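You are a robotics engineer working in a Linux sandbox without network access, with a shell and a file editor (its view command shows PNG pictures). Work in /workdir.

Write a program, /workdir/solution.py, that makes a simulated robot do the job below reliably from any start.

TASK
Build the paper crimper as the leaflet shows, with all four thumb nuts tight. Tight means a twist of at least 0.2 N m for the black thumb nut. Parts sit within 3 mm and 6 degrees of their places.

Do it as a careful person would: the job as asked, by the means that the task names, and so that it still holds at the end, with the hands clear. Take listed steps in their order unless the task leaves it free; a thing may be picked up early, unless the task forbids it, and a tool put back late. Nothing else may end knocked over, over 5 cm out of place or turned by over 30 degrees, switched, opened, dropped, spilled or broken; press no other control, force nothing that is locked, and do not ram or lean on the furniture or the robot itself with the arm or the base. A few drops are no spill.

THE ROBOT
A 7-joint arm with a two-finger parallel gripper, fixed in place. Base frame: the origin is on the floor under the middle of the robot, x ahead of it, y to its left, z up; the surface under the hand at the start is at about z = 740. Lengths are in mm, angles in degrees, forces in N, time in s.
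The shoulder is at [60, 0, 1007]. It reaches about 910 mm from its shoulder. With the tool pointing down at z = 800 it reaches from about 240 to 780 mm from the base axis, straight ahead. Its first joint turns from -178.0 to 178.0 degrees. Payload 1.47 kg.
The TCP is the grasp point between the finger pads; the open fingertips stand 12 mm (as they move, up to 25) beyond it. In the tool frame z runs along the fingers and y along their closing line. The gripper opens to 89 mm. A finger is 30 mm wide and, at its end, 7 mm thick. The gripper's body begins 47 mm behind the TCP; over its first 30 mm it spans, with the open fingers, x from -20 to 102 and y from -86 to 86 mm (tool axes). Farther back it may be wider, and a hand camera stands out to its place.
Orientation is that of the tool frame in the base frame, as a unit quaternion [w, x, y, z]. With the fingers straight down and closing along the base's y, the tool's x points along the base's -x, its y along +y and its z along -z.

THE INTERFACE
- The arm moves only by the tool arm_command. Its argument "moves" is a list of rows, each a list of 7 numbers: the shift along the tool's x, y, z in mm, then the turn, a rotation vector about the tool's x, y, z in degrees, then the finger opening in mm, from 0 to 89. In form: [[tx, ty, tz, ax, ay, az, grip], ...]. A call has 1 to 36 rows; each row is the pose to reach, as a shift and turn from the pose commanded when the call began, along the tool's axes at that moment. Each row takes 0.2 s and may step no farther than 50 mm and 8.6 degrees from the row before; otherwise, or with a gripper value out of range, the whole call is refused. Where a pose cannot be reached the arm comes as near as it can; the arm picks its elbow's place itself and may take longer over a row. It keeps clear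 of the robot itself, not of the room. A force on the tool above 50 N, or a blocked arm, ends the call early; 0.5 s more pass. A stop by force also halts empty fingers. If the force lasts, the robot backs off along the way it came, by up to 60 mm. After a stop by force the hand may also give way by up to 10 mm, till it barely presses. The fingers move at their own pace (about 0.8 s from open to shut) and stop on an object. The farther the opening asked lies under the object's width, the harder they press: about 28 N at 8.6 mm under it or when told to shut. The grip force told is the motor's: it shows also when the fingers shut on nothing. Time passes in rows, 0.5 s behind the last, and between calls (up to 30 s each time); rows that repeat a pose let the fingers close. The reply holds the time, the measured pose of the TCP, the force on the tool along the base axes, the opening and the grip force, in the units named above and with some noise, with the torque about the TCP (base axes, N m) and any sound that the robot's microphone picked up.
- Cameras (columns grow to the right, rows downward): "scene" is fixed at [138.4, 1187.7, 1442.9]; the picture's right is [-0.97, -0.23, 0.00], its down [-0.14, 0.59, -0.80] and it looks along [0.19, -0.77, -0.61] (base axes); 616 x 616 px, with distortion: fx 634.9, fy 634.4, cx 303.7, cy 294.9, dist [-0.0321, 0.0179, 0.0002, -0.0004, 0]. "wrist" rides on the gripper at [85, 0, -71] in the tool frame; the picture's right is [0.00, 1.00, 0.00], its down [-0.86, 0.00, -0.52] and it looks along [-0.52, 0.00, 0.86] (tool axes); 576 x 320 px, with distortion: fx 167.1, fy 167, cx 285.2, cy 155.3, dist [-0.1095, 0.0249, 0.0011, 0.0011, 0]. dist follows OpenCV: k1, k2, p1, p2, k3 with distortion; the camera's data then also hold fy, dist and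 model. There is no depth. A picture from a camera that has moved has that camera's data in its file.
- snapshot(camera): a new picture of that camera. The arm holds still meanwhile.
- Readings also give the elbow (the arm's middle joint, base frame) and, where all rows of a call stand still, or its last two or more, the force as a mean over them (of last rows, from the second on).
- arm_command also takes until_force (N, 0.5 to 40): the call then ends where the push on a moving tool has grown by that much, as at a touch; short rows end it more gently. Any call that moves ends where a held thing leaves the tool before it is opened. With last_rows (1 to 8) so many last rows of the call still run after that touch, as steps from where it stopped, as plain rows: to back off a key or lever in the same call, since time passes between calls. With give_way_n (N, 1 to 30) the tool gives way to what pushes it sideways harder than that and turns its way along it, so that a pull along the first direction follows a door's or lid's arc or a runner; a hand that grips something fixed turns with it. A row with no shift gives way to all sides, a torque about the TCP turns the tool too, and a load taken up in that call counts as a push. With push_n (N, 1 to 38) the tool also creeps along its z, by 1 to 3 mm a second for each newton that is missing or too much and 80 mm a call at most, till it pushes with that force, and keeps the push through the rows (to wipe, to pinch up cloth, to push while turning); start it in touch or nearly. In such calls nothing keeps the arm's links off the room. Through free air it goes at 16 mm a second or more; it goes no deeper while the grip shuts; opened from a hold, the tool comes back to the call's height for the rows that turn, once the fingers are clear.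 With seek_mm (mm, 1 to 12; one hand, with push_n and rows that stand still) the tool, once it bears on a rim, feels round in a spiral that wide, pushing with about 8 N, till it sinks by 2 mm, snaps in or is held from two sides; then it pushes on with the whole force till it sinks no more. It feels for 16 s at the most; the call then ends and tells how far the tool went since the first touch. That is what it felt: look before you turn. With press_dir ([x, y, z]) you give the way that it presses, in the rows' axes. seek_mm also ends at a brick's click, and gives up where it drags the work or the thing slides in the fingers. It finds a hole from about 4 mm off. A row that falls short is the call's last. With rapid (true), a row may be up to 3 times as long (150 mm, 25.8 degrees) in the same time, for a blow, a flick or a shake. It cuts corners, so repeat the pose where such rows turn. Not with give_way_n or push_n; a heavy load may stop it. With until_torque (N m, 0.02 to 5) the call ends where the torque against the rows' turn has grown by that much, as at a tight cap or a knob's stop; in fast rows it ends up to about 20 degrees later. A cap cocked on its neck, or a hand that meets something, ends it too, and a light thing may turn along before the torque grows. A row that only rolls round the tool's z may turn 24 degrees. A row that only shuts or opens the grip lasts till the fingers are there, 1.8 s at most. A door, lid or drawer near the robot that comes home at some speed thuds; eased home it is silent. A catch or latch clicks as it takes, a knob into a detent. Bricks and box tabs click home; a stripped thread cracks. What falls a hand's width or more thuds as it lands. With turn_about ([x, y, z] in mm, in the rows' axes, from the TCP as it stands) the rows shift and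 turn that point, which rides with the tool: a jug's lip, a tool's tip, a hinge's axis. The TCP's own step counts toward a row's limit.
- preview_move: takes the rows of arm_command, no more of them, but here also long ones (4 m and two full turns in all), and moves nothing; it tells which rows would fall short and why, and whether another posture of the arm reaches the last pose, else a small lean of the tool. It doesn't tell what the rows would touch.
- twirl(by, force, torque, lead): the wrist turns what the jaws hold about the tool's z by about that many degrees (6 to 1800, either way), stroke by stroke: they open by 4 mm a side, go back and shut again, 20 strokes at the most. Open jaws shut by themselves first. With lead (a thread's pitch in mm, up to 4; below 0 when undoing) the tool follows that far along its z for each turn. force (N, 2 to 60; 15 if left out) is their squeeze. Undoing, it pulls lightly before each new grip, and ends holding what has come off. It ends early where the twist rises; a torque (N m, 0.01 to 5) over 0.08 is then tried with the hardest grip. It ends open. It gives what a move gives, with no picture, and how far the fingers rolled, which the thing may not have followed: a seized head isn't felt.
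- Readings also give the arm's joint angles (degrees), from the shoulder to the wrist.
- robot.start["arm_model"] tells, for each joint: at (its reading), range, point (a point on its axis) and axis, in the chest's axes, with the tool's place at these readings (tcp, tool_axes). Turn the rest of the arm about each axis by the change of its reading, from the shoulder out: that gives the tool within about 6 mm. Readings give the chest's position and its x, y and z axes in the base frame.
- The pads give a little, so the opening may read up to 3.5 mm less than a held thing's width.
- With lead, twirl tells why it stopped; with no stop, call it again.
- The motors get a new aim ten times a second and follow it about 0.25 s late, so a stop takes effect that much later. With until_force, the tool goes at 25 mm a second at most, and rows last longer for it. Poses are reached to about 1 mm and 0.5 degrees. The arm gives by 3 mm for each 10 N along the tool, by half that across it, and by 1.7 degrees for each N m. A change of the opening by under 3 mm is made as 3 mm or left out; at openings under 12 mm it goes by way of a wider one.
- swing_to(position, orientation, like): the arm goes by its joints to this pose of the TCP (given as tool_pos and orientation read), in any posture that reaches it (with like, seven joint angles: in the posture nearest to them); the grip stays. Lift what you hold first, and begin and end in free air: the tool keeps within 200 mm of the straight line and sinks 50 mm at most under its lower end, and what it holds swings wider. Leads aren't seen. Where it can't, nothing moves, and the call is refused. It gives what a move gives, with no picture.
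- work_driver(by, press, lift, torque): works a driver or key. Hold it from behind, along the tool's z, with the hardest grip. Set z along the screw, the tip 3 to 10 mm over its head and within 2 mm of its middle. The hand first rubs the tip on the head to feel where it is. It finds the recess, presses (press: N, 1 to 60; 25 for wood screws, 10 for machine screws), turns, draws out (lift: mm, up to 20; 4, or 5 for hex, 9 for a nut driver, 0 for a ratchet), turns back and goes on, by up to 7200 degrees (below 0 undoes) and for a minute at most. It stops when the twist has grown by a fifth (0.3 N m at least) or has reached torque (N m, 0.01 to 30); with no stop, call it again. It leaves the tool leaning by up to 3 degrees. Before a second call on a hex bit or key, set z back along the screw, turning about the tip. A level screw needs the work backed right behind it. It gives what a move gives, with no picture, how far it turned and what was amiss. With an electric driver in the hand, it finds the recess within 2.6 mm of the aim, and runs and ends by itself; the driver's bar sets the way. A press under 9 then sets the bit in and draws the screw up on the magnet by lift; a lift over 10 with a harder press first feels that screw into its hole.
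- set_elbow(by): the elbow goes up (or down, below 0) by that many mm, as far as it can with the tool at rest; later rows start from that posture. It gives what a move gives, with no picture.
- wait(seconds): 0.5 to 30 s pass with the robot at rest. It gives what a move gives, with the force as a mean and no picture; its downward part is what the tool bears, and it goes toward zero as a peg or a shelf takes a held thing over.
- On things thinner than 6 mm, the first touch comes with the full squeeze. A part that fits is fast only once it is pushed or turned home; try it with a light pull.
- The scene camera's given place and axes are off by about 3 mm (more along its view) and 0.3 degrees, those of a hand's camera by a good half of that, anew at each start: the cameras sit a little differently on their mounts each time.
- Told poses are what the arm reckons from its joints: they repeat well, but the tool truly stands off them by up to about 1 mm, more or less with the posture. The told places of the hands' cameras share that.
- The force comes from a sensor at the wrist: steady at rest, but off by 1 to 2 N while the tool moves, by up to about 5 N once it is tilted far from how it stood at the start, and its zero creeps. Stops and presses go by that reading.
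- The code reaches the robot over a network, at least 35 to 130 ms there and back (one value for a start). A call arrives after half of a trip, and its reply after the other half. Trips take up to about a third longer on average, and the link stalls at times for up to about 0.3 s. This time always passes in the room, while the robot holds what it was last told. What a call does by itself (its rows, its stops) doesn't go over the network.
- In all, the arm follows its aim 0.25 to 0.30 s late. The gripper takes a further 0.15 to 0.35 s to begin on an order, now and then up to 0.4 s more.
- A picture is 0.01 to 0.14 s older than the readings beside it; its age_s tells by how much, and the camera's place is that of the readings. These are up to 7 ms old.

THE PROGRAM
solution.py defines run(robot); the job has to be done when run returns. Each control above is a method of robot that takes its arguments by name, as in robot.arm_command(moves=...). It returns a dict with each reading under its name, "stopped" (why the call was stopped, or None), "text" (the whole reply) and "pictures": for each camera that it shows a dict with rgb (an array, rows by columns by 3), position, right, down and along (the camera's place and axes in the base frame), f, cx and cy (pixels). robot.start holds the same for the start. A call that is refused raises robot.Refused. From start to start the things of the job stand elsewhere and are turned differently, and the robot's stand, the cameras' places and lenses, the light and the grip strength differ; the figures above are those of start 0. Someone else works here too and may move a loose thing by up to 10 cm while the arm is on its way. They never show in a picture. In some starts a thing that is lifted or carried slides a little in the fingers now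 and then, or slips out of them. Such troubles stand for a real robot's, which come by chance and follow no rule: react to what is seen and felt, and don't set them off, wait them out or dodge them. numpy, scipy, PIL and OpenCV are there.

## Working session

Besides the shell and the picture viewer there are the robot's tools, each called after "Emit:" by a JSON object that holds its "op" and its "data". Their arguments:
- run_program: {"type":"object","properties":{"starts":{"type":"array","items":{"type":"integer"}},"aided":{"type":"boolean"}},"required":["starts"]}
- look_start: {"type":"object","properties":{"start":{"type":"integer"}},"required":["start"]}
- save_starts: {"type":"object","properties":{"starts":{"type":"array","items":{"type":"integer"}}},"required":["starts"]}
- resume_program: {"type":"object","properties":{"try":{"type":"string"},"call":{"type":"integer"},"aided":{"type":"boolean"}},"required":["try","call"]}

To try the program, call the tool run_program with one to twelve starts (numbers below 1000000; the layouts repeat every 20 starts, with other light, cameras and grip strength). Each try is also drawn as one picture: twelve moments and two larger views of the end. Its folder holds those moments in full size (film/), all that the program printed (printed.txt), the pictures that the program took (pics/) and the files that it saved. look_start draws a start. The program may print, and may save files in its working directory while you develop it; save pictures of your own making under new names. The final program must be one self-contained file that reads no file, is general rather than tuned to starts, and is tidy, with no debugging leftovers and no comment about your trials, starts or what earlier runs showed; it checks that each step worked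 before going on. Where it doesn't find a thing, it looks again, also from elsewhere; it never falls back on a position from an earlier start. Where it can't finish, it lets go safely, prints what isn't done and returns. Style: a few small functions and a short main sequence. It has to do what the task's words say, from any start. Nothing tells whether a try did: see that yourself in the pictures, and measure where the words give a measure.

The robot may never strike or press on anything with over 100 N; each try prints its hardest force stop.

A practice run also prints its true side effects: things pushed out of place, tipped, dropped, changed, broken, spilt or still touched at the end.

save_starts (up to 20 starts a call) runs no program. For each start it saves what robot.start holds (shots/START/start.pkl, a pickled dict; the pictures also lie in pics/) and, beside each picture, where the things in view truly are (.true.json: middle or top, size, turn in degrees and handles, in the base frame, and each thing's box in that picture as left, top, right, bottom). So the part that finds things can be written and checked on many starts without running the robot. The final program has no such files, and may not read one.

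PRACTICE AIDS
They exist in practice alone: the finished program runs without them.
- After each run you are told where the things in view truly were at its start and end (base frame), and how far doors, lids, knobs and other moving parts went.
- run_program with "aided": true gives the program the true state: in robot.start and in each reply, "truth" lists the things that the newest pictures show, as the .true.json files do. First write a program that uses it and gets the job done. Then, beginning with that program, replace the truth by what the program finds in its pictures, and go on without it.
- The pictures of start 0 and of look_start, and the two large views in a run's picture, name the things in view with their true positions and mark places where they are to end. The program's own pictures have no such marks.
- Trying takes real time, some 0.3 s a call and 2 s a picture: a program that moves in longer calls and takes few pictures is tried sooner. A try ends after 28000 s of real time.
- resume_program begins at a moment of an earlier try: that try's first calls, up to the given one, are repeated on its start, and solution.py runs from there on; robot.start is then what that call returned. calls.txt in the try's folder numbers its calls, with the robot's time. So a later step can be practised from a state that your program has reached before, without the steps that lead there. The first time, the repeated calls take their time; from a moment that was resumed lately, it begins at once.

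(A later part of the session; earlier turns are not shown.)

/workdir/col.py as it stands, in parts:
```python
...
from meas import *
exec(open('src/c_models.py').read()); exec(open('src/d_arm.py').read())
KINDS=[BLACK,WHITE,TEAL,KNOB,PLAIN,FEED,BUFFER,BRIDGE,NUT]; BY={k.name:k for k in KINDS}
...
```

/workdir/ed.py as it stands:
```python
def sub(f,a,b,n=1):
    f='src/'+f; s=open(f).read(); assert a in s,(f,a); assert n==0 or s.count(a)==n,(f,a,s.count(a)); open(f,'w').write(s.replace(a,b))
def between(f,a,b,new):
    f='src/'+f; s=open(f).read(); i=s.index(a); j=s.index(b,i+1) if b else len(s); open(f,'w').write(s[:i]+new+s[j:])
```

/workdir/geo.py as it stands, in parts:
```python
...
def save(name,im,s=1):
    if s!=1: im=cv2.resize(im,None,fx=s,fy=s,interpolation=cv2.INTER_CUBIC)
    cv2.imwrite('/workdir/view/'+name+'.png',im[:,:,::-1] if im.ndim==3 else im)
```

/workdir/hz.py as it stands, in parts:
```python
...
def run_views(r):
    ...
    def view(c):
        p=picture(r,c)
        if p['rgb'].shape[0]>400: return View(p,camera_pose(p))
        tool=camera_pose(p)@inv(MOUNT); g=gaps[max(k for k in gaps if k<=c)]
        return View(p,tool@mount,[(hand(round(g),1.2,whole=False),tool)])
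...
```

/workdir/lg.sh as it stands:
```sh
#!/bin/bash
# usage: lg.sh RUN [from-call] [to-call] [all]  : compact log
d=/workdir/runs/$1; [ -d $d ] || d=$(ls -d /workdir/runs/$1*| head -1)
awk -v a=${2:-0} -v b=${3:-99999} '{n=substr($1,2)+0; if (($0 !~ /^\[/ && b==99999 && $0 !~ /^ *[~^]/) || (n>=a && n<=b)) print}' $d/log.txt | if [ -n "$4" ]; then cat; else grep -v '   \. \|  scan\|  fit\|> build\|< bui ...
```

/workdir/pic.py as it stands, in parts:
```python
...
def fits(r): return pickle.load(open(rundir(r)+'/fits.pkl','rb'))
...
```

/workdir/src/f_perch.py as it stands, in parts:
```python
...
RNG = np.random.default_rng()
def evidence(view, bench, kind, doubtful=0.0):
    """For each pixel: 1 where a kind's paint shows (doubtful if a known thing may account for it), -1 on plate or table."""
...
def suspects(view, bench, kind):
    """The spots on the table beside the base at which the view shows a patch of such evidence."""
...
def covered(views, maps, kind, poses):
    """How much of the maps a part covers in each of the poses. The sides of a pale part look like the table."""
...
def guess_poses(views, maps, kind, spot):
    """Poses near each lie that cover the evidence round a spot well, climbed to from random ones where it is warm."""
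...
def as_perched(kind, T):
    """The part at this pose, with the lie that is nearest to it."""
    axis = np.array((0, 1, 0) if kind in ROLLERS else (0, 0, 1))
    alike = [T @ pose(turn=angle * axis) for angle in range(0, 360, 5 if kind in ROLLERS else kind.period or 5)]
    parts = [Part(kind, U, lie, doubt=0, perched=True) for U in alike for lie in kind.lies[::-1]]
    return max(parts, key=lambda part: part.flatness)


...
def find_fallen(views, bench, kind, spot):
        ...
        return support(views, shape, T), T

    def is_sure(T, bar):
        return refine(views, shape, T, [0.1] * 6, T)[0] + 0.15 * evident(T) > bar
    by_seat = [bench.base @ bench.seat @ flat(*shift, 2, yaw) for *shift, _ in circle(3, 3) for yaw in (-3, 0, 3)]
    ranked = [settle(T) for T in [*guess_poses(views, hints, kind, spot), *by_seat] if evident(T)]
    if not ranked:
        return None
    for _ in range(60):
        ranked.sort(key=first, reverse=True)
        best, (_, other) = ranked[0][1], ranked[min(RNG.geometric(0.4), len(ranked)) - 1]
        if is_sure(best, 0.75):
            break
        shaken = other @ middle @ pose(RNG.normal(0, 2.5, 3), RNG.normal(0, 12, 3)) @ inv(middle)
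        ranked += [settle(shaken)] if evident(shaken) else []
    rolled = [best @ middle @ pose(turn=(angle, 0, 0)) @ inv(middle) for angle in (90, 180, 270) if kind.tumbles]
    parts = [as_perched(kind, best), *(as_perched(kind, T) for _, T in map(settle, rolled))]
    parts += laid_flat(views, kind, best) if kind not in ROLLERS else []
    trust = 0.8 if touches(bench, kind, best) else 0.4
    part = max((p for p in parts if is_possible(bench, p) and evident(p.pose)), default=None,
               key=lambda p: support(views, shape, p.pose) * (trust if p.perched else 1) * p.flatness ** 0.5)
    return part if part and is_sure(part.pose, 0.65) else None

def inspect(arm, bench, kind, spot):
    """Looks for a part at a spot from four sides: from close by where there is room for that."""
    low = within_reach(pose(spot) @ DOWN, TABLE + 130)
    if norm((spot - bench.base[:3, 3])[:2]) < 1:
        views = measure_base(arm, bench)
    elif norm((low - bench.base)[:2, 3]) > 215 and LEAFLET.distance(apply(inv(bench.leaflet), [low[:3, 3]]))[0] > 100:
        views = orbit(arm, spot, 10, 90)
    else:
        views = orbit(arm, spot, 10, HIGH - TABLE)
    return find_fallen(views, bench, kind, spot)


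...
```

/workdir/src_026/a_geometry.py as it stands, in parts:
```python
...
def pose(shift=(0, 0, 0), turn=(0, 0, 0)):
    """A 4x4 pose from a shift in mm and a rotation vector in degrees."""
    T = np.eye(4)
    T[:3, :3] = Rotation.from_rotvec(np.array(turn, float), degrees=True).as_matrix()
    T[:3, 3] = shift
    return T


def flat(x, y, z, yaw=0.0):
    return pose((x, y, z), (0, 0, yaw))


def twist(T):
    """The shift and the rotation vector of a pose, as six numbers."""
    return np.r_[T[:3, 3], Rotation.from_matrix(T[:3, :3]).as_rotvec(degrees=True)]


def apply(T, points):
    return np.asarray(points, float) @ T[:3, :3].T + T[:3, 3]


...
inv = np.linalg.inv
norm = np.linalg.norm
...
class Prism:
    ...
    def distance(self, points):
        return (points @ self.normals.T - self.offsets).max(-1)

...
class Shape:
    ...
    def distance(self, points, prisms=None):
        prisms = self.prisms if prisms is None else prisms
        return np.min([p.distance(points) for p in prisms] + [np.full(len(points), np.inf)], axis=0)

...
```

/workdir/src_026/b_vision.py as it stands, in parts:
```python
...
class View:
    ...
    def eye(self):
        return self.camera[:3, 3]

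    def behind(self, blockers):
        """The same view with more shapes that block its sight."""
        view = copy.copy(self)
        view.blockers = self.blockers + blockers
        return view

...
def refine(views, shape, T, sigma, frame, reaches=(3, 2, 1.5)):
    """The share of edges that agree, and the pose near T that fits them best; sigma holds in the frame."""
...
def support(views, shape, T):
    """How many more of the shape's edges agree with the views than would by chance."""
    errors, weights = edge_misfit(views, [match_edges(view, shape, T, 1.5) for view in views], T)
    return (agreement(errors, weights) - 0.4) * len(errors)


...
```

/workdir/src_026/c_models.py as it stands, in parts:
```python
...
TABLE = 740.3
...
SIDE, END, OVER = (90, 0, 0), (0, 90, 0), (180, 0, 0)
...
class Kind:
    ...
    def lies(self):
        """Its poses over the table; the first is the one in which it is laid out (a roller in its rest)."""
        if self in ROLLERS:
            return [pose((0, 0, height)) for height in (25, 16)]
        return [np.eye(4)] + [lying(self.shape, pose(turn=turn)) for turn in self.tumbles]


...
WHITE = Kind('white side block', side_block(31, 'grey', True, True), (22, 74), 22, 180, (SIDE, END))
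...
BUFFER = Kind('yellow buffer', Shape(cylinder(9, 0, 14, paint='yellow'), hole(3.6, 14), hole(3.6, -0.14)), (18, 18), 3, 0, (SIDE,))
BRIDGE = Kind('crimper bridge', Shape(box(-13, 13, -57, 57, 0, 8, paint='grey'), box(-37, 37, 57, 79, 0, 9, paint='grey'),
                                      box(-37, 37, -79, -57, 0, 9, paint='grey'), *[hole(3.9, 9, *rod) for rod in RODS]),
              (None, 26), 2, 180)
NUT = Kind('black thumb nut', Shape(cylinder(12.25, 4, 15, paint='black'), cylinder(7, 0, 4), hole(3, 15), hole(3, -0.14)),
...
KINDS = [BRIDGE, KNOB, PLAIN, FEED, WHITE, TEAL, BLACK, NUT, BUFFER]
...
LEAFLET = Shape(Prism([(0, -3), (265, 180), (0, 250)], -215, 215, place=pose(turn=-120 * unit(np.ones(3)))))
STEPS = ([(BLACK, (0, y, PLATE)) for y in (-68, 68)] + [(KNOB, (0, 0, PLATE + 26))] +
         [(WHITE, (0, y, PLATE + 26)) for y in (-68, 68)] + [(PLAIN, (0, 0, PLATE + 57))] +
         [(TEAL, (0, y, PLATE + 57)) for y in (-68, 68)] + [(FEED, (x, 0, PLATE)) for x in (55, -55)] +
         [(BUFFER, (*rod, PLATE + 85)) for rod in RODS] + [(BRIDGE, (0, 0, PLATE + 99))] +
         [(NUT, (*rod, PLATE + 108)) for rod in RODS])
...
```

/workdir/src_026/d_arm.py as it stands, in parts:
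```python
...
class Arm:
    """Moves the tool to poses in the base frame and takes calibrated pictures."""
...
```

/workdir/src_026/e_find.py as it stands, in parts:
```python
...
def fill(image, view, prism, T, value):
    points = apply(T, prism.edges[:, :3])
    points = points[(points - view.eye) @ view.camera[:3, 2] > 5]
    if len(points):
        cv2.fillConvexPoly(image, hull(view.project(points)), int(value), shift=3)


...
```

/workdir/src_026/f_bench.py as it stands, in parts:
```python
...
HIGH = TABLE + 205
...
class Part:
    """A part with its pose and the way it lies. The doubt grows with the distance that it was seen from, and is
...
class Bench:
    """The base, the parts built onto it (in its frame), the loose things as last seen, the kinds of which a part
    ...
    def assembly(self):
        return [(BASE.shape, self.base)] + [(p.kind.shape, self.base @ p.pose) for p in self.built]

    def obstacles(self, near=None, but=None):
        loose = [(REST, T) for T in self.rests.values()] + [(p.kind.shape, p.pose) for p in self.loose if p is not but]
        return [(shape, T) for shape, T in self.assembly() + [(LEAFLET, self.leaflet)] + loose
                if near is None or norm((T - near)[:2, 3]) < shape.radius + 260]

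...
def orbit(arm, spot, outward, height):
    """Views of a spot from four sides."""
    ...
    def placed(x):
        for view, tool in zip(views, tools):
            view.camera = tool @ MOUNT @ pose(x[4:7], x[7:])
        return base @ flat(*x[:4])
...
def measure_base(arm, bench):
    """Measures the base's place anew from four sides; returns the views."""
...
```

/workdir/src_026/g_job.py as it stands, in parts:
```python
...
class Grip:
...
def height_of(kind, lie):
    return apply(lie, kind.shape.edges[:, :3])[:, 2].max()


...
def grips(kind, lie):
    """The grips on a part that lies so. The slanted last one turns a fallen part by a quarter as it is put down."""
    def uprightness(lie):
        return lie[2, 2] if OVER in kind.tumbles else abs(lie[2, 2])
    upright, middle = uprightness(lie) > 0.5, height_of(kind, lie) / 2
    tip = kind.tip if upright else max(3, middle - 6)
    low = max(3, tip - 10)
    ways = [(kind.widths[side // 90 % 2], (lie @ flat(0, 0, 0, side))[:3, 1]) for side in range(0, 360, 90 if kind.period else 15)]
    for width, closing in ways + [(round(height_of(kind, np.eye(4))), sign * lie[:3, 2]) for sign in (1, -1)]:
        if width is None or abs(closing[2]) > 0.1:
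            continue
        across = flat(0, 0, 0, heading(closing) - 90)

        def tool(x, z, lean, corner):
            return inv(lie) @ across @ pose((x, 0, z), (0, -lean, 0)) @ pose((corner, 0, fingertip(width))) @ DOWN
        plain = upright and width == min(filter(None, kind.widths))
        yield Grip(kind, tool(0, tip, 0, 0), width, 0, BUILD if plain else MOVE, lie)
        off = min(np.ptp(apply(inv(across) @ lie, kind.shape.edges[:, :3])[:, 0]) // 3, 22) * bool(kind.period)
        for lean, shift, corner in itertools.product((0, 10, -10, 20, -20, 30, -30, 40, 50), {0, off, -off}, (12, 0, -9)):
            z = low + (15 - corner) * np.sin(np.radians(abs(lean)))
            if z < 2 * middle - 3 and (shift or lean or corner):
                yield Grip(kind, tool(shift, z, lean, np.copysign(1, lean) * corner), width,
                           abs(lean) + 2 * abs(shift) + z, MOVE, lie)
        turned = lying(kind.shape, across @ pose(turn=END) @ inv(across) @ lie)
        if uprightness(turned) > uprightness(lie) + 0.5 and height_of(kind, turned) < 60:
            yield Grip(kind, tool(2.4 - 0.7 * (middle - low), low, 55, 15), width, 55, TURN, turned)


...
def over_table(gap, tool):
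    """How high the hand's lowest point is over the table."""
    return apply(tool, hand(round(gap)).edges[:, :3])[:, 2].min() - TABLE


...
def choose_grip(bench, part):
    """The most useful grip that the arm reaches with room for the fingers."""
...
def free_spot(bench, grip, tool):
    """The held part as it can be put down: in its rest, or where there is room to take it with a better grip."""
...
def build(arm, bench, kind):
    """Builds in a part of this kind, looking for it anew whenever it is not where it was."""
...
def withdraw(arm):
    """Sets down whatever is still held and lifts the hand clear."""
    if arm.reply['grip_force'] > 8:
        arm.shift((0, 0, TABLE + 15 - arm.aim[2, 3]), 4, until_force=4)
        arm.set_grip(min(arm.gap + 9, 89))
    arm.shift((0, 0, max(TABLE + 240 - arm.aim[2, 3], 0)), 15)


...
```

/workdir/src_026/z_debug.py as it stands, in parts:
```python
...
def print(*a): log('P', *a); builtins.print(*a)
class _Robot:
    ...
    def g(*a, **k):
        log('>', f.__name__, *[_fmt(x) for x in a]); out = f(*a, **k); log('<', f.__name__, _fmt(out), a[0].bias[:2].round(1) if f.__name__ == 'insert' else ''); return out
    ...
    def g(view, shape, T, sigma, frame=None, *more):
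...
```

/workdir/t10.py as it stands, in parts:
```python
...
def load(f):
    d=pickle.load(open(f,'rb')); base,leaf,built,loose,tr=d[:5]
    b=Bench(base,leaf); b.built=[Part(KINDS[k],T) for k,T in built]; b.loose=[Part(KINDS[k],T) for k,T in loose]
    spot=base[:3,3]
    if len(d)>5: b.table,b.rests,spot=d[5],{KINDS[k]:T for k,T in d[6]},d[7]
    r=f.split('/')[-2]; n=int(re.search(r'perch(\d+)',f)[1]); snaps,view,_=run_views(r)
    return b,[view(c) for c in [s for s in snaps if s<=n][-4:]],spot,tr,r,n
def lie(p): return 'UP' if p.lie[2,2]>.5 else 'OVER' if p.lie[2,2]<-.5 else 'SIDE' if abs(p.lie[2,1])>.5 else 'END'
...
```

```bash
cd /workdir && W=330 ./lg.sh 026_start85 376 390 all | grep -v "fit\|[<>] "; echo ...; W=330 ./lg.sh 026_start85 458 485 all | grep -v "fit\|[<>] "; grep -h "heard" runs/026*/log.txt | sed 's/.*heard/heard/' | cut -c1-60 | sort | uniq -c
```

```text
[377 643s] . arm_c 5 [471.4, 348.1, 804.3] F [0.1, -0.4, 0.1] M-0.02 g 24.8 21.4 j [46, 26, -6, 112, 4, 43, -2] 
[378 648s] . arm_c 19 [554.0, 132.0, 930.6] F [-0.2, -0.4, 0.0] M-0.01 g 24.8 21.2 j [36, 11, -22, 111, 5, 60, 71] 
[379 649s] . swing 0 [554.1, 132.3, 931.2] F [-0.3, -0.6, 0.3] M0.00 g 24.8 21.3 j [16, 10, -1, 111, 1, 60, 74] 
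[380 650s] . arm_c 1 [554.4, 132.6, 913.5] F [-0.6, -0.7, 0.6] M0.01 g 24.8 21.1 j [16, 11, -2, 112, 1, 57, 74] 
[382 652s] . arm_c 3 [554.0, 132.8, 906.1] F [-0.6, -0.6, 0.3] M0.00 g 24.8 21.7 j [16, 12, -2, 113, 1, 56, 74] 
[383 654s] . arm_c 14 [554.2, 132.4, 897.0] F [0.0, -0.5, 1.2] M-0.03 g 24.8 21.3 j [16, 12, -2, 114, 1, 54, 74] stopped in row 10: touch; 
[384 715s] . twirl 0 [554.4, 130.9, 895.6] F [-0.2, -0.5, 0.6] M0.01 g 37.5 0.0 j [15, 12, -1, 115, 2, 53, 74] fingers rolled: 900.0 strokes: 6
[385 716s] . arm_c 1 [554.4, 132.0, 894.2] F [-0.3, -0.9, 0.6] M0.00 g 37.5 0.0 j [15, 13, 0, 113, 1, 54, 74] 
[386 778s] . twirl 0 [554.8, 130.8, 892.1] F [0.1, -0.3, 0.4] M0.01 g 35.6 0.1 j [15, 12, -1, 114, 2, 53, 74] fingers rolled: 900.0 strokes: 6
[387 779s] . arm_c 1 [553.9, 132.7, 892.2] F [-0.2, -0.8, 0.1] M0.00 g 35.6 0.1 j [15, 13, 0, 114, 1, 54, 74] 
[388 815s] . twirl 0 [554.8, 130.9, 890.5] F [0.0, -0.3, 0.2] M0.01 g 35.6 0.0 j [14, 13, 0, 114, 1, 53, 64] fingers rolled: 377.0 strokes: 4 stopped: the twist at the wrist rose to the torque asked for
[389 816s] . arm_c 2 [554.8, 130.9, 890.5] F [0.2, -0.4, 0.1] M0.01 g 32.4 0.1 j [14, 13, 0, 114, 1, 53, 64] 
[390 817s] . arm_c 3 [554.6, 131.1, 915.9] F [0.3, -0.6, 0.2] M0.00 g 32.4 0.1 j [14, 11, 0, 112, 1, 57, 64] 
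...
[458 1388s] . twirl 0 [606.4, 267.7, 891.9] F [0.1, -0.5, 0.1] M-0.01 g 35.6 0.0 j [26, 31, 0, 87, 2, 63, 58] fingers rolled: 396.0 strokes: 6 stopped: the twist at the wrist rose to the torque asked for
[459 1389s] . arm_c 2 [606.4, 267.7, 891.9] F [0.2, -0.5, 0.4] M0.00 g 32.4 0.1 j [26, 31, 0, 87, 2, 63, 58] 
[460 1390s] . arm_c 3 [606.1, 267.5, 917.2] F [0.1, -0.6, 0.3] M0.00 g 32.4 0.1 j [26, 30, 0, 85, 2, 66, 58] 
[462 1392s] . arm_c 5 [554.1, 131.1, 915.9] F [-0.2, -0.6, 0.1] M0.00 g 32.4 0.0 j [22, 11, -7, 112, 2, 57, 74] 
[463 1393s] . arm_c 1 [554.5, 131.7, 916.3] F [-0.1, -0.5, 0.5] M-0.01 g 32.4 0.1 j [22, 11, -7, 112, 1, 57, 74] 
[464 1395s] . arm_c 7 [554.8, 131.6, 891.1] F [-0.2, -0.5, 0.5] M0.01 g 32.4 0.1 j [22, 13, -7, 114, 2, 54, 74] 
[465 1465s] . twirl 0 [553.5, 131.1, 889.7] F [0.1, -1.0, 0.1] M-0.01 g 36.5 0.1 j [9, 13, 6, 115, -2, 53, -12] fingers rolled: 623.0 strokes: 8 stopped: the twist at the wrist rose to the torque asked for
[466 1466s] . arm_c 2 [553.5, 131.1, 889.7] F [0.0, -0.7, 0.1] M-0.01 g 33.5 0.1 j [9, 13, 6, 115, -2, 53, -12] 
[467 1468s] . arm_c 3 [553.4, 131.3, 920.1] F [0.3, -0.7, 0.4] M0.00 g 33.5 0.1 j [9, 10, 6, 112, -1, 57, -13] 
[468 1471s] . arm_c 13 [606.9, 132.1, 916.7] F [0.3, -1.0, 0.4] M-0.01 g 33.5 0.0 j [17, 20, -4, 99, 2, 61, 73] 
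[469 1472s] . arm_c 1 [606.7, 132.2, 916.5] F [0.0, -0.5, 0.3] M0.00 g 33.5 0.0 j [17, 20, -4, 99, 2, 61, 72] 
[470 1474s] . arm_c 7 [606.7, 132.1, 891.0] F [0.1, -1.0, 0.3] M0.00 g 33.5 0.1 j [17, 22, -4, 101, 2, 57, 72] 
[471 1486s] . twirl 0 [605.6, 132.9, 890.9] F [0.1, -0.9, 0.2] M0.00 g 35.9 0.1 j [18, 22, -5, 101, 2, 57, 80] fingers rolled: 7.0 strokes: 2 stopped: the twist at the wrist rose to the torque asked for
[472 1487s] . arm_c 2 [605.6, 132.9, 890.8] F [0.1, -0.7, 0.3] M-0.01 g 32.7 0.1 j [18, 22, -5, 101, 2, 57, 80] 
[473 1488s] . arm_c 3 [606.2, 132.2, 920.4] F [-0.1, -1.0, 0.1] M-0.01 g 32.7 0.2 j [18, 20, -5, 99, 2, 61, 80] 
[474 1490s] . arm_c 5 [555.2, 266.3, 917.1] F [0.2, -1.1, 0.2] M-0.01 g 32.7 0.1 j [26, 20, 2, 99, -1, 61, 74] 
[475 1490s] . arm_c 1 [554.5, 268.0, 916.0] F [0.1, -0.8, 0.2] M-0.01 g 32.7 0.0 j [26, 20, 3, 99, -1, 61, 74] 
[476 1492s] . arm_c 7 [554.3, 267.9, 891.1] F [0.0, -1.0, 0.5] M0.00 g 32.7 0.0 j [26, 22, 3, 101, -1, 57, 74] 
[477 1505s] . twirl 0 [554.1, 267.8, 891.1] F [0.1, -1.0, 0.5] M-0.01 g 37.5 0.1 j [28, 22, 0, 101, 0, 57, 91] fingers rolled: 10.0 strokes: 2 stopped: the twist at the wrist rose to the torque asked for
[478 1506s] . arm_c 2 [554.1, 267.8, 891.2] F [0.2, -0.8, 0.5] M0.00 g 33.5 0.2 j [28, 22, 0, 101, 0, 57, 91] 
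[479 1508s] . arm_c 3 [553.9, 267.6, 921.2] F [0.1, -0.7, 0.0] M0.00 g 33.5 0.1 j [28, 20, 0, 99, 0, 61, 91] 
[480 1509s] . arm_c 4 [606.9, 269.0, 917.3] F [-0.1, -0.7, 0.2] M-0.02 g 33.5 0.1 j [25, 30, 2, 85, -1, 66, 72] 
[481 1510s] . arm_c 1 [606.6, 267.7, 916.2] F [0.3, -0.9, 0.2] M-0.01 g 33.5 0.0 j [25, 30, 2, 85, -1, 66, 72] 
[482 1512s] . arm_c 7 [606.0, 267.8, 890.9] F [-0.3, -0.9, 0.3] M0.00 g 33.5 0.0 j [25, 30, 2, 88, -1, 62, 72] 
[483 1548s] . twirl 0 [605.7, 267.8, 891.2] F [-0.1, -0.8, 0.5] M-0.01 g 38.1 0.2 j [20, 31, 8, 88, -4, 62, 31] fingers rolled: 92.0 strokes: 5 stopped: the twist at the wrist rose to the torque asked for
[484 1549s] . arm_c 2 [605.7, 267.8, 891.2] F [0.0, -0.8, 0.5] M0.00 g 33.5 0.1 j [20, 31, 8, 88, -4, 62, 31] 
[485 1550s] . arm_c 3 [605.9, 267.6, 921.4] F [-0.1, -1.0, 0.5] M-0.01 g 34.0 0.1 j [20, 29, 8, 85, -4, 66, 31] 
[485 1550s] P The crimper is built and its nuts are tight.
      1 heard: thud stopped in row 11: the held thing left the tool;
      2 heard: thud stopped in row 15: the held thing left the tool;
      1 heard: thud stopped in row 1: the held thing left the tool; 
      1 heard: thud stopped in row 7: the held thing left the tool; 
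```

```bash
cd /workdir && W=230 ./lg.sh 026_start91 683 697 all | grep -v "choose_grip" | tail -22; python3 pic.py 026_start91 raw 700 703 706 709; grep "P FIND" runs/026_start91/log.txt | tail -12
```

```text
[685 1188s] fit crimper bridge loc (506.4,349.9,740.3 y31.2 t0.0) [-0.2 -0. -0. -0. -0. -0. ] q=0.88
[686 1192s] . arm_c 9 [506.1, 350.5, 796.9] F [0.5, 0.2, -0.2] M0.00 g 38.1 0.1 j [24, 32, 16, 104, -12, 45, -75] 
[687 1192s] fit crimper bridge loc (506.3,350.1,740.3 y31.2 t0.0) [ 0. 0.3 0. 0. -0. -0.1] q=0.80
[688 1193s] . arm_c 2 [506.4, 349.6, 791.1] F [0.5, -0.2, -0.1] M0.00 g 38.1 0.1 j [24, 32, 16, 104, -12, 45, -75] 
[689 1195s] . arm_c 6 [507.0, 349.7, 767.7] F [0.6, -0.3, -0.1] M0.00 g 38.1 0.1 j [24, 35, 15, 104, -13, 42, -75] 
[690 1196s] . arm_c 2 [506.9, 349.8, 767.8] F [0.6, -0.4, 0.0] M-0.02 g 26.0 26.4 j [24, 35, 15, 104, -13, 43, -74] 
[691 1196s] fit crimper bridge ref (506.0,350.5,740.7 y30.9 t0.2) [ 0.2 0.2 -0. -0. -0.1 0.1] q=0.77
[692 1198s] . arm_c 5 [506.6, 350.1, 802.5] F [0.5, -0.2, -1.7] M0.00 g 26.0 26.8 j [24, 32, 16, 104, -12, 47, -75] 
[692 1198s] < pick crimper bridge(-0.2,-0.8,27.5 y90.1 t0.2) w26 l0 o38 BUILD 
[692 1198s] > insert crimper bridge(-0.2,-0.8,27.5 y90.1 t0.2) w26 l0 o38 BUILD
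[693 1201s] . arm_c 13 [571.6, 127.4, 928.6] F [0.5, 0.5, -0.2] M0.00 g 16.1 0.0 j [6, 13, 9, 108, -2, 60, -78] stopped in row 13: the held thing left the tool; the commanded pose is now the measured one
[693 1201s] < insert False [-0.3 0. ]
[693 1201s] > recover crimper bridge 4
[693 1201s] > look_round 
[694 1202s] . arm_c 3 [571.4, 127.5, 959.0] F [0.7, -0.1, -0.4] M0.00 g 16.1 0.0 j [6, 11, 9, 104, -2, 64, -78] 
[695 1203s] . arm_c 1 [571.3, 127.3, 958.8] F [0.6, -0.2, -0.3] M0.00 g 16.1 0.2 j [6, 11, 9, 104, -2, 64, -78] 
[696 1205s] . arm_c 2 [571.3, 127.3, 958.8] F [0.7, -0.1, -0.4] M0.00 g 88.7 0.2 j [6, 11, 9, 104, -2, 64, -78] 
[697 1205s] < look_round 
[697 1205s] > suspects crimper bridge
[697 1205s] < suspects [] 
[697 1205s] > inspect crimper bridge (580,100)
[697 1205s] > measure_base 
[366 645s] P FIND [419, 552] [430, 525, 756]t0
[682 1164s] P FIND [507, 354] [507, 350, 745]t0
[709 1220s] P FIND base None
[734 1256s] P FIND [604, 280] None
[767 1313s] P FIND base None
[793 1350s] P FIND [615, 360] None
[822 1406s] P FIND base None
[845 1439s] P FIND [604, 340] None
[878 1499s] P FIND base None
[901 1532s] P FIND [576, 280] None
[934 1574s] P FIND base None
[959 1610s] P FIND [641, 360] None
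```

View /workdir/view/p.png

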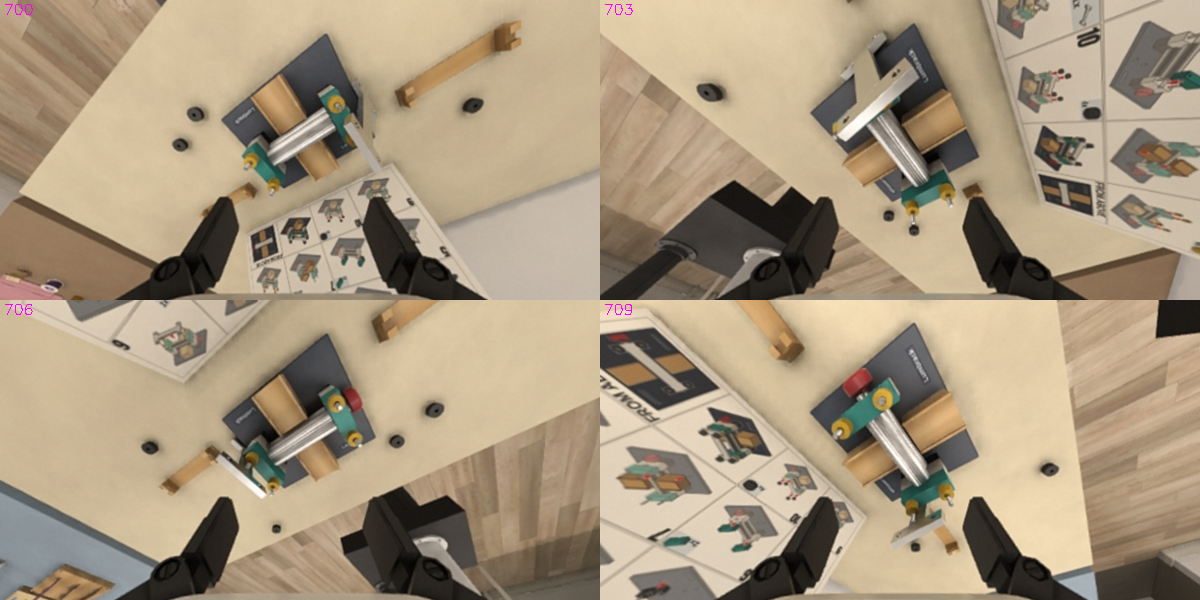

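```bash
cd /workdir && python3 - <<'EOF'
from ed import *
sub('c_models.py','''              (None, 26), 2, 180)''','''              (None, 26), 2, 180, (SIDE,))''')
EOF
ls runs/026_start91/perch*; SEL='91/perch(709|767|822|878|934|682)' OMP_NUM_THREADS=1 python3 t10.py 026 | cut -c1-170; OMP_NUM_THREADS=1 python3 t12.py 026_start91:709 026_start91:767 | cut -c1-200
```

```text
runs/026_start91/perch173.pkl
runs/026_start91/perch208.pkl
runs/026_start91/perch257.pkl
runs/026_start91/perch288.pkl
runs/026_start91/perch337.pkl
runs/026_start91/perch366.pkl
runs/026_start91/perch682.pkl
runs/026_start91/perch709.pkl
runs/026_start91/perch734.pkl
runs/026_start91/perch767.pkl
runs/026_start91/perch793.pkl
runs/026_start91/perch822.pkl
runs/026_start91/perch845.pkl
runs/026_start91/perch878.pkl
runs/026_start91/perch901.pkl
runs/026_start91/perch934.pkl
runs/026_start91/perch959.pkl
91@682 s14 crimpe 21s [507.0, 350.0, 745.0] UP tilt0 q=0.82 cov=0.99 grip=(0, 0) true []
91@709 s14 crimpe 22s  true []
91@767 s14 crimpe 25s  true []
91@822 s14 crimpe 25s  true []
91@878 s14 crimpe 18s  true []
91@934 s14 crimpe 18s  true []
026_start91:709 crimper bridge true [] found None loose near []
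026_start91:767 crimper bridge true [] found None loose near []
```

View /workdir/view/p.png

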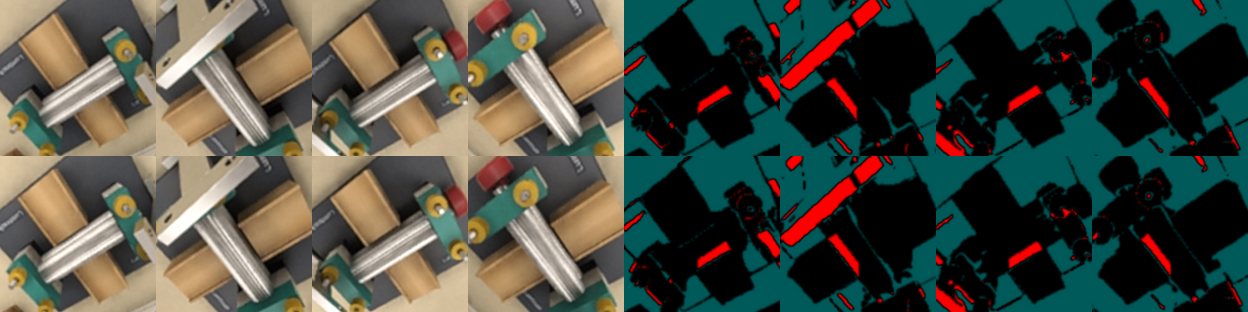

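```bash
cd /workdir && python3 - <<'EOF'
from ed import *
between('f_perch.py','''    for shape, T in bench.obstacles():
        for prism in (p''','''    painted = sum''','''    prisms = [(prism, T) for shape, T in bench.obstacles() for prism in shape.prisms if len(prism.faces) > 60]
    for prism, T in sorted(prisms, key=lambda placed: apply(placed[1], placed[0].faces[:, :3])[:, 2].mean()):
        fill(known, view, prism, T, prism.paint in paints | {None, 'wood' if kind is BUFFER else None})
''')
EOF
cat > t14.py <<'EOF'
from t10 import *
b,vs,spot,tr,r,n=load('/workdir/runs/026_start91/perch709.pkl'); K=BRIDGE; shape=K.shape
maps=[evidence(v,b,K) for v in vs]; vs=[v.behind(b.assembly()) for v in vs]; middle=pose(shape.faces[:,:3].mean(0))
out=[]
for tilt in (-120,-110,-100,-80,-70,-60):
  for yaw in (-10,0,10):
    T=flat(602,196,816,yaw)@pose(turn=(tilt,0,0))@inv(middle)
    for sg in (4,4,2): q,T=refine(vs,shape,T,np.repeat([sg,2*sg],3),T@middle,(6,4,3,2,1.5))
    out.append((support(vs,shape,T),q,T))
s,q,T=max(out,key=first); print(s,q,(T@middle)[:3,3],T[2,:3], [covered(vs,w,K,T[None])[0] for w in (maps,np.abs(maps),[v.covered for v in vs])])
np.save('/tmp/br.npy',T)
for U in list(guess_poses(vs,maps,K,spot))[::3]: print((U@middle)[:3,3].round(),U[2,:3].round(1),[round(covered(vs,w,K,U[None])[0],5) for w in (maps,np.abs(maps),[v.covered for v in vs])])
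EOF
OMP_NUM_THREADS=1 python3 t14.py
```

```text
414.64008 0.77747405 [602.01 195.59 815.97] [-0.01 -0.94  0.35] [np.float64(0.0004400854708082141), np.float64(0.0009746224734672128), np.float64(0.0011002823928369873)]
[574. 136. 710.] [-0.1  0.1  1. ] [np.float64(-0.00045), np.float64(0.00096), np.float64(0.00387)]
[621. 160. 702.] [-0.3 -0.2  0.9] [np.float64(-0.00056), np.float64(0.00147), np.float64(0.00348)]
[617. 154. 736.] [-0.1 -0.   1. ] [np.float64(-0.00071), np.float64(0.00112), np.float64(0.00447)]
[572. 175. 668.] [-0.3 -0.2  0.9] [np.float64(-0.00081), np.float64(0.00116), np.float64(0.00272)]
[596. 169. 907.] [ 0.   1.  -0.1] [np.float64(0.0012), np.float64(0.00213), np.float64(0.00306)]
[601. 170. 899.] [-0.  1. -0.] [np.float64(0.00069), np.float64(0.00185), np.float64(0.00255)]
[608. 166. 814.] [0.1 1.  0. ] [np.float64(0.00059), np.float64(0.00077), np.float64(0.00101)]
[617. 165. 814.] [-0.   1.  -0.1] [np.float64(0.00058), np.float64(0.00066), np.float64(0.00083)]
```

```bash
cd /workdir && python3 - <<'EOF'
from ed import *
sub('f_perch.py','''        shaken = other @ middle @ pose(RNG.normal(0, 2.5, 3), RNG.normal(0, 12, 3)) @ inv(middle)
''','''        pivot = pose(RNG.choice(shape.edges[:, :3]))
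        shaken = other @ pivot @ pose(RNG.normal(0, 1.5, 3), RNG.permutation([RNG.normal(0, 20), 0, 0])) @ inv(pivot)
''')
sub('f_perch.py','for _ in range(60):','for _ in range(100):')
EOF
SEL='91/perch(709|767|822|878|934)' OMP_NUM_THREADS=1 python3 t10.py 026 | cut -c1-170;  SEL='74/perch(399|413|479|493|535|549)|78/perch(257|345|415|488|572|646)|67/perch93\.|73/perch276' OMP_NUM_THREADS=1 python3 t10.py 025 | cut -c1-130
```

```text
91@709 s14 crimpe 23s  true []
91@767 s14 crimpe 37s [602.0, 196.0, 816.0] SIDE^ tilt110 q=0.81 cov=0.74 grip=(1, 55) true []
91@822 s14 crimpe 32s  true []
91@878 s14 crimpe 32s  true []
91@934 s14 crimpe 20s  true []
67@93 s1 black  26s  true [([364.0, 495.0, 765.0], 90)]
73@276 s5 plain  28s [578.0, 402.0, 758.0] UP^ tilt2 q=0.59 cov=0.70 grip=(0, 10) true [([579.0, 400.0, 755.0], 49)]
74@399 s8 feed b 44s  true [([605.0, 538.0, 773.0], 90)]
74@413 s8 feed b 53s [604.0, 538.0, 773.0] SIDE^ tilt90 q=0.77 cov=0.59 grip=(2, np.float64(41.50000000000001)) true [([605.0, 538
74@479 s9 feed b 39s [604.0, 539.0, 773.0] SIDE^ tilt91 q=0.79 cov=0.53 grip=(2, np.float64(41.50000000000001)) true [([605.0, 538
74@493 s9 feed b 52s [604.0, 538.0, 773.0] SIDE^ tilt90 q=0.79 cov=0.59 grip=(2, np.float64(41.50000000000001)) true [([605.0, 538
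74@535 s9 feed b 44s  true [([605.0, 538.0, 773.0], 90)]
74@549 s9 feed b 25s [605.0, 538.0, 773.0] SIDE^ tilt90 q=0.74 cov=0.57 grip=(2, np.float64(41.50000000000001)) true [([605.0, 538
78@257 s3 white  8s [570.0, 46.0, 789.0] UP^ tilt36 q=0.89 cov=0.79 grip=(0, 0) true [([569.0, 46.0, 789.0], 36)]
78@345 s4 white  9s [570.0, 46.0, 789.0] UP^ tilt36 q=0.91 cov=0.79 grip=(0, 0) true [([569.0, 46.0, 789.0], 36)]
78@415 s4 white  23s [570.0, 46.0, 789.0] UP^ tilt36 q=0.90 cov=0.79 grip=(0, 0) true [([569.0, 46.0, 789.0], 36)]
78@488 s4 white  9s [570.0, 46.0, 789.0] UP^ tilt36 q=0.86 cov=0.79 grip=(0, 0) true [([569.0, 46.0, 789.0], 36)]
78@572 s4 white  9s [570.0, 46.0, 789.0] UP^ tilt36 q=0.91 cov=0.79 grip=(0, 0) true [([569.0, 46.0, 789.0], 36)]
78@646 s4 white  35s  true [([569.0, 46.0, 789.0], 36)]
```

```bash
cd /workdir && python3 - <<'EOF'
from ed import *
sub('g_job.py','''    upright, middle = uprightness(lie) > 0.5, height_of(kind, lie) / 2
''','''    upright, top = uprightness(lie) > 0.5, height_of(kind, lie)
    widths, middle = ((None, 74), top - 11) if kind is BRIDGE and not upright else (kind.widths, top / 2)
''')
sub('g_job.py','''(kind.widths[side // 90 % 2], (lie''','''(widths[side // 90 % 2], (lie''')
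sub('g_job.py','''min(filter(None, kind.widths))''','''min(filter(None, widths))''')
sub('g_job.py','''if z < 2 * middle - 3 and''','''if z < top - 3 and''')
sub('f_perch.py','''    if norm((spot - bench.base[:3, 3])[:2]) < 1:
        views = measure_base(arm, bench)
    elif norm((low - bench.base)[:2, 3]) > 215 and LEAFLET.distance(apply(inv(bench.leaflet), [low[:3, 3]]))[0] > 100:
        views = orbit(arm, spot, 10, 90)
    else:
        views = orbit(arm, spot, 10, HIGH - TABLE)
''','''    room = norm((low - bench.base)[:2, 3]) > 215 and LEAFLET.distance(apply(inv(bench.leaflet), [low[:3, 3]]))[0] > 100
    if norm((spot - bench.base[:3, 3])[:2]) < 1:
        views = measure_base(arm, bench)
    else:
        views = orbit(arm, spot, 10, 90 if room and kind is not BRIDGE else HIGH - TABLE)
''')
EOF
cat > mkres.py <<'EOF'
"""mkres.py RUN_startN perchCall [extra]: dev layer that restores the bench for resume_program"""
from hz import *
r,n=sys.argv[1:3]; d=pickle.load(open(f'runs/{r}/perch{n}.pkl','rb')); f=fits(r)[0]; mount=inv(f['tool'])@f['camera']
L=lambda T:f'np.array({np.round(T,6).tolist()})'
open('src/x_resume.py','w').write(f'''
def _run(robot):
    arm = Arm(robot); arm.mount = {L(mount)}; arm.grip = arm.gap
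    bench = Bench({L(d[5])}, {L(d[1])}); bench.base = {L(d[0])}
    bench.built = [Part(KINDS[k], T) for k, T in [{",".join(f"({k},{L(T)})" for k,T in d[2])}]]
    bench.loose = [Part(KINDS[k], T, KINDS[k].lies[0]) for k, T in [{",".join(f"({k},{L(T)})" for k,T in d[3])}]]
    bench.rests = {{KINDS[k]: T for k, T in [{",".join(f"({k},{L(T)})" for k,T in d[6])}]}}
    kind = STEPS[len(bench.built)][0]; bench.fallen.add(kind)
    try: build(arm, bench, kind); print('built')
    except Trouble as t: print(t)
    withdraw(arm)
''')
EOF
python3 mkres.py 026_start91 709 && bash mk.sh dbg src/x_resume.py && cat > t15.py <<'EOF'
from t10 import *
b,vs,spot,tr,r,n=load('/workdir/runs/026_start91/perch709.pkl'); T=np.load('/tmp/br.npy')
for p in b.loose: p.lie=np.eye(4)
for U in (T, T@pose((0,0,4.5))@pose(turn=(180,0,0))@pose((0,0,-4.5))):
    p=as_perched(BRIDGE,U); g=choose_grip(b,p); print(lie(p),p.flatness,g.use,g.cost,g.width,twist(g.tool),(p.pose@g.tool)[:3,2:].T)
    q=free_spot(b,g,p.pose@g.tool); print(twist(q.pose),(q.pose@g.tool)[:3,2:].T,over_table(74,q.pose@g.tool))
EOF
python3 t15.py
```

```text
SIDE 0.9377152525050909 1 55 74 [ -0.    74.23  18.94 107.28 107.28 -33.83] [[  0.04  -0.57  -0.82]
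 [603.31 183.67 890.69]]
[505.63 349.97 740.25  -0.     0.    30.  ] [[  0.29  -0.5   -0.82]
 [468.51 414.25 759.19]] -3.9218318426018186
SIDE 0.9377152525050907 1 55 74 [ -0.    74.23  -9.86  27.41 -27.41  86.94] [[  0.04  -0.57  -0.82]
 [603.31 183.6  890.66]]
[505.63 349.97 749.33 -46.59 173.87   0.  ] [[  0.29  -0.5   -0.82]
 [468.51 414.25 759.19]] -3.9218318426018186
```

Emit:
{"op": "resume_program", "data": {"try": "026_start91", "call": 693}}

```text
start 91: the program ran to its end; ended at 1471 s after 131 calls; force stops 0; side effects: none; picture: runs/027_start91/film.png
truly, at the start (base frame, mm): black side block middle [426.0, 560.0, 753.0], turned 129.0 degrees; black side block middle [544.0, -113.0, 753.0], turned 12.0 degrees; white side block middle [696.0, 264.0, 755.0], turned 7.0 degrees; white side block middle [678.0, -306.0, 755.0], turned 106.0 degrees; teal side block middle [559.0, 445.0, 754.0], turned -43.0 degrees; teal side block middle [422.0, -242.0, 754.0], turned 45.0 degrees; knob roller middle [634.0, -161.0, 765.0], turned -90.0 degrees; plain roller middle [636.0, 350.0, 765.0], turned -90.0 degrees; crimper bridge middle [414.0, 108.0, 744.0], turned -93.0 degrees; yellow buffer middle [498.0, 449.0, 747.0], turned 170.0 degrees; yellow buffer middle [417.0, 425.0, 747.0], turned 12.0 degrees; yellow buffer middle [461.0, 243.0, 747.0], turned 83.0 degrees; yellow buffer middle [709.0, -179.0, 747.0], turned -84.0 degrees; feed block middle [518.0, 361.0, 762.0], turned 73.0 degrees; feed block middle [400.0, -137.0, 762.0], turned 40.0 degrees; black thumb nut middle [716.0, 372.0, 747.0], turned -151.0 degrees
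truly, at the end (base frame, mm): black side block middle [580.0, 32.0, 767.0], turned 90.0 degrees; black side block middle [580.0, 168.0, 767.0], turned 90.0 degrees; white side block middle [580.0, 32.0, 795.0], turned -90.0 degrees; white side block middle [580.0, 168.0, 795.0], turned -90.0 degrees; teal side block middle [580.0, 32.0, 825.0], turned -90.0 degrees; teal side block middle [580.0, 167.0, 825.0], turned 90.0 degrees; knob roller middle [580.0, 89.0, 780.0], turned -90.0 degrees; plain roller middle [580.0, 100.0, 811.0], turned -90.0 degrees; crimper bridge middle [579.0, 99.0, 857.0], turned -90.0 degrees; yellow buffer middle [555.0, 168.0, 846.0], turned 130.0 degrees; yellow buffer middle [605.0, 168.0, 846.0], turned -25.0 degrees; yellow buffer middle [555.0, 32.0, 846.0], turned 52.0 degrees; yellow buffer middle [607.0, 32.0, 846.0], turned -54.0 degrees; feed block middle [634.0, 100.0, 776.0], turned 90.0 degrees; feed block middle [525.0, 100.0, 776.0], turned 90.0 degrees; black thumb nut middle [716.0, 372.0, 747.0], turned -151.0 degrees
built
```

```bash
cd /workdir; W=170 ./lg.sh 027_start91 | grep -v "choose_grip\|base_has\|suspects\|look_round\|> " | head -50
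```

```text
[16 1220s] < measure_base [ ] 
[16 1220s] < find_fallen crimper bridge(601.9,199.7,817.8 y4.4 t69.9)SIDE^ 
[16 1220s] P FIND base [602, 196, 816]SIDE^t110
[16 1220s] < inspect crimper bridge(601.9,199.7,817.8 y4.4 t69.9)SIDE^ 
[16 1220s] < recover True 
[26 1266s] < pick crimper bridge(-0.0,75.0,-10.2 y90.1 t34.9) w74 l55 o86 TURN 
[26 1266s] < free_spot crimper bridge(504.4,-225.2,749.4 y-60.0 t0.0)OVER 
[30 1277s] < has_slid False 
[34 1285s] < set_aside True 
[52 1313s] < find_fallen crimper bridge(504.7,-226.3,740.1 y-60.4 t0.0) 
[52 1313s] P FIND [507, -224] [505, -226, 744]t0
[52 1313s] < inspect crimper bridge(504.7,-226.3,740.1 y-60.4 t0.0) 
[52 1313s] < recover True 
[62 1350s] < pick crimper bridge(-0.2,-0.5,27.1 y90.2 t0.4) w26 l0 o38 BUILD 
[66 1356s] < has_slid False 
[69 1362s] < has_slid False 
[85 1386s] < lower True 
[93 1393s] < is_seated False 
[93 1393s] < insert False [-0.9 -0.4]
[109 1413s] < measure_base [ ] 
[109 1413s] < find_fallen crimper bridge(579.0,98.9,859.4 y-0.1 t0.3)^ 
[109 1413s] P FIND base [579, 99, 864]^t0
[109 1413s] < inspect crimper bridge(579.0,98.9,859.4 y-0.1 t0.3)^ 
[109 1413s] < recover True 
[119 1454s] < pick crimper bridge(-0.3,-0.0,26.5 y90.0 t0.1) w26 l0 o38 BUILD 
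[122 1456s] < has_slid False 
[125 1462s] < has_slid False 
[127 1466s] < lower True 
[130 1469s] < is_seated True 
[130 1469s] < insert True [-0.6 -0.4]
[130 1469s] P built
[131 1471s] mount [-0.22 0.19 -0.2 -0.01 0. -0.01] [0.26 0.22 0.2 0.06 0.05 0.05] {'t_arm_command': 314, 't_snapshot': 13, 't_swing_to': 4} real 415
```

View /workdir/runs/027_start91/film.png

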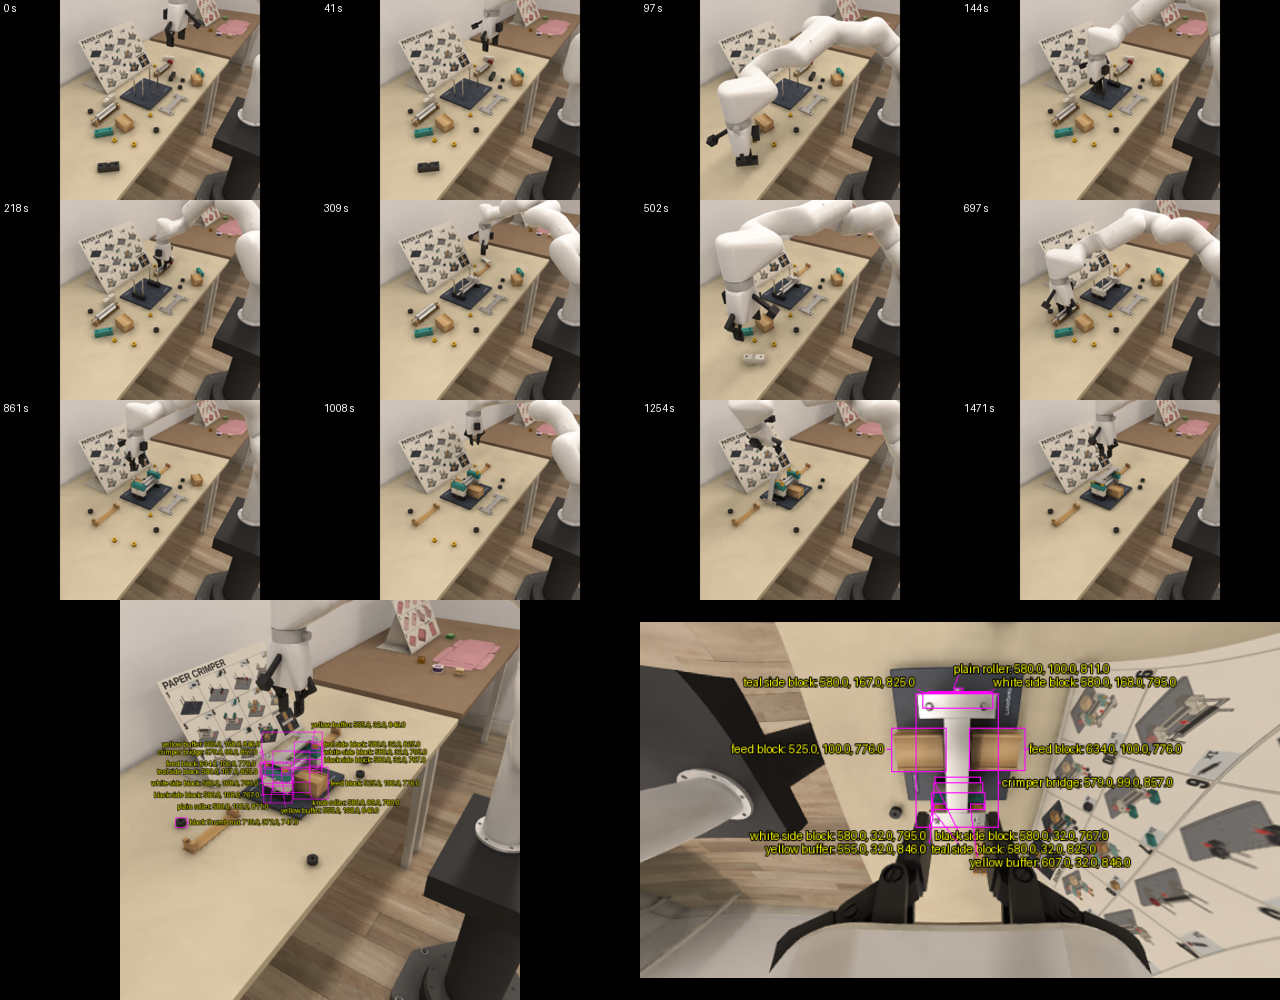

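```bash
cd /workdir && W=150 ./lg.sh 026_start91 222 290 | grep "free_spot\|suspects \[\|FIND\|recover" | head -14; W=150 ./lg.sh 026_start80 221 275 | grep "free_spot\|suspects \[\|FIND\|recover" | head; c=$(W=150 ./lg.sh 026_start91 222 290 | grep "< look_round" | head -1 | sed 's/^\[\([0-9]*\).*/\1/'); d=$(W=150 ./lg.sh 026_start80 221 275 | grep "< look_round" | head -1 | sed 's/^\[\([0-9]*\).*/\1/'); cat > t16.py <<EOF
from t10 import *
rows=[]
for r,n,c in (('026_start91',257,$c),('026_start80',257,$d)):
    b,vs,spot,tr,r,n=load(f'/workdir/runs/{r}/perch{n}.pkl'); snaps,view,_=run_views(r); v=view(c); m=evidence(v,b,WHITE)
    print(suspects(v,b,WHITE),[(p.kind.name,p.pose[:2,3].round()) for p in b.loose if p.kind.paint=='grey'])
    rows.append(np.hstack([v.rgb.clip(0,255),np.dstack([m.clip(0,1)*255,(-m).clip(0,1)*90,(-m).clip(0,1)*90])]).astype(np.uint8)[40:300])
Image.fromarray(np.vstack(rows)).save('view/p.png')
EOF
python3 t16.py
```

```text
[222 419s] > free_spot white(0.1,-0.2,49.7 y-179.9 t0.2) w22 l0 o34 BUILD (579.3,168.2,930.0 y-0.2 t0.3)
[222 419s] < free_spot white(430.8,525.0,740.3 y-150.0 t0.0) 
[241 450s] > recover white 4
[245 454s] < suspects [] 
[257 475s] P FIND base None
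[261 484s] < suspects [] 
[264 486s] < suspects [] 
[267 489s] < suspects [] 
[270 492s] < suspects [] 
[274 497s] < suspects [(421,544)] 
[288 519s] P FIND [421, 544] [430, 525, 756]t0
[288 519s] < recover True 
[221 398s] > free_spot white(-1.4,0.4,49.6 y0.1 t1.4) w22 l0 o34 BUILD (430.6,418.8,931.1 y-0.0 t0.1)
[221 398s] < free_spot white(504.8,-75.2,740.3 y-60.0 t0.0) 
[241 434s] > recover white 3
[245 438s] < suspects [] 
[257 459s] P FIND base None
[261 467s] < suspects [(510,-76)] 
[274 486s] P FIND [510, -76] [505, -75, 756]t0
[274 486s] < recover True 
[] [('crimper bridge', array([414., 109.])), ('plain roller', array([637., 350.])), ('plain roller', array([448., 154.]))]
[] [('crimper bridge', array([243., 372.])), ('plain roller', array([486., 600.]))]
```

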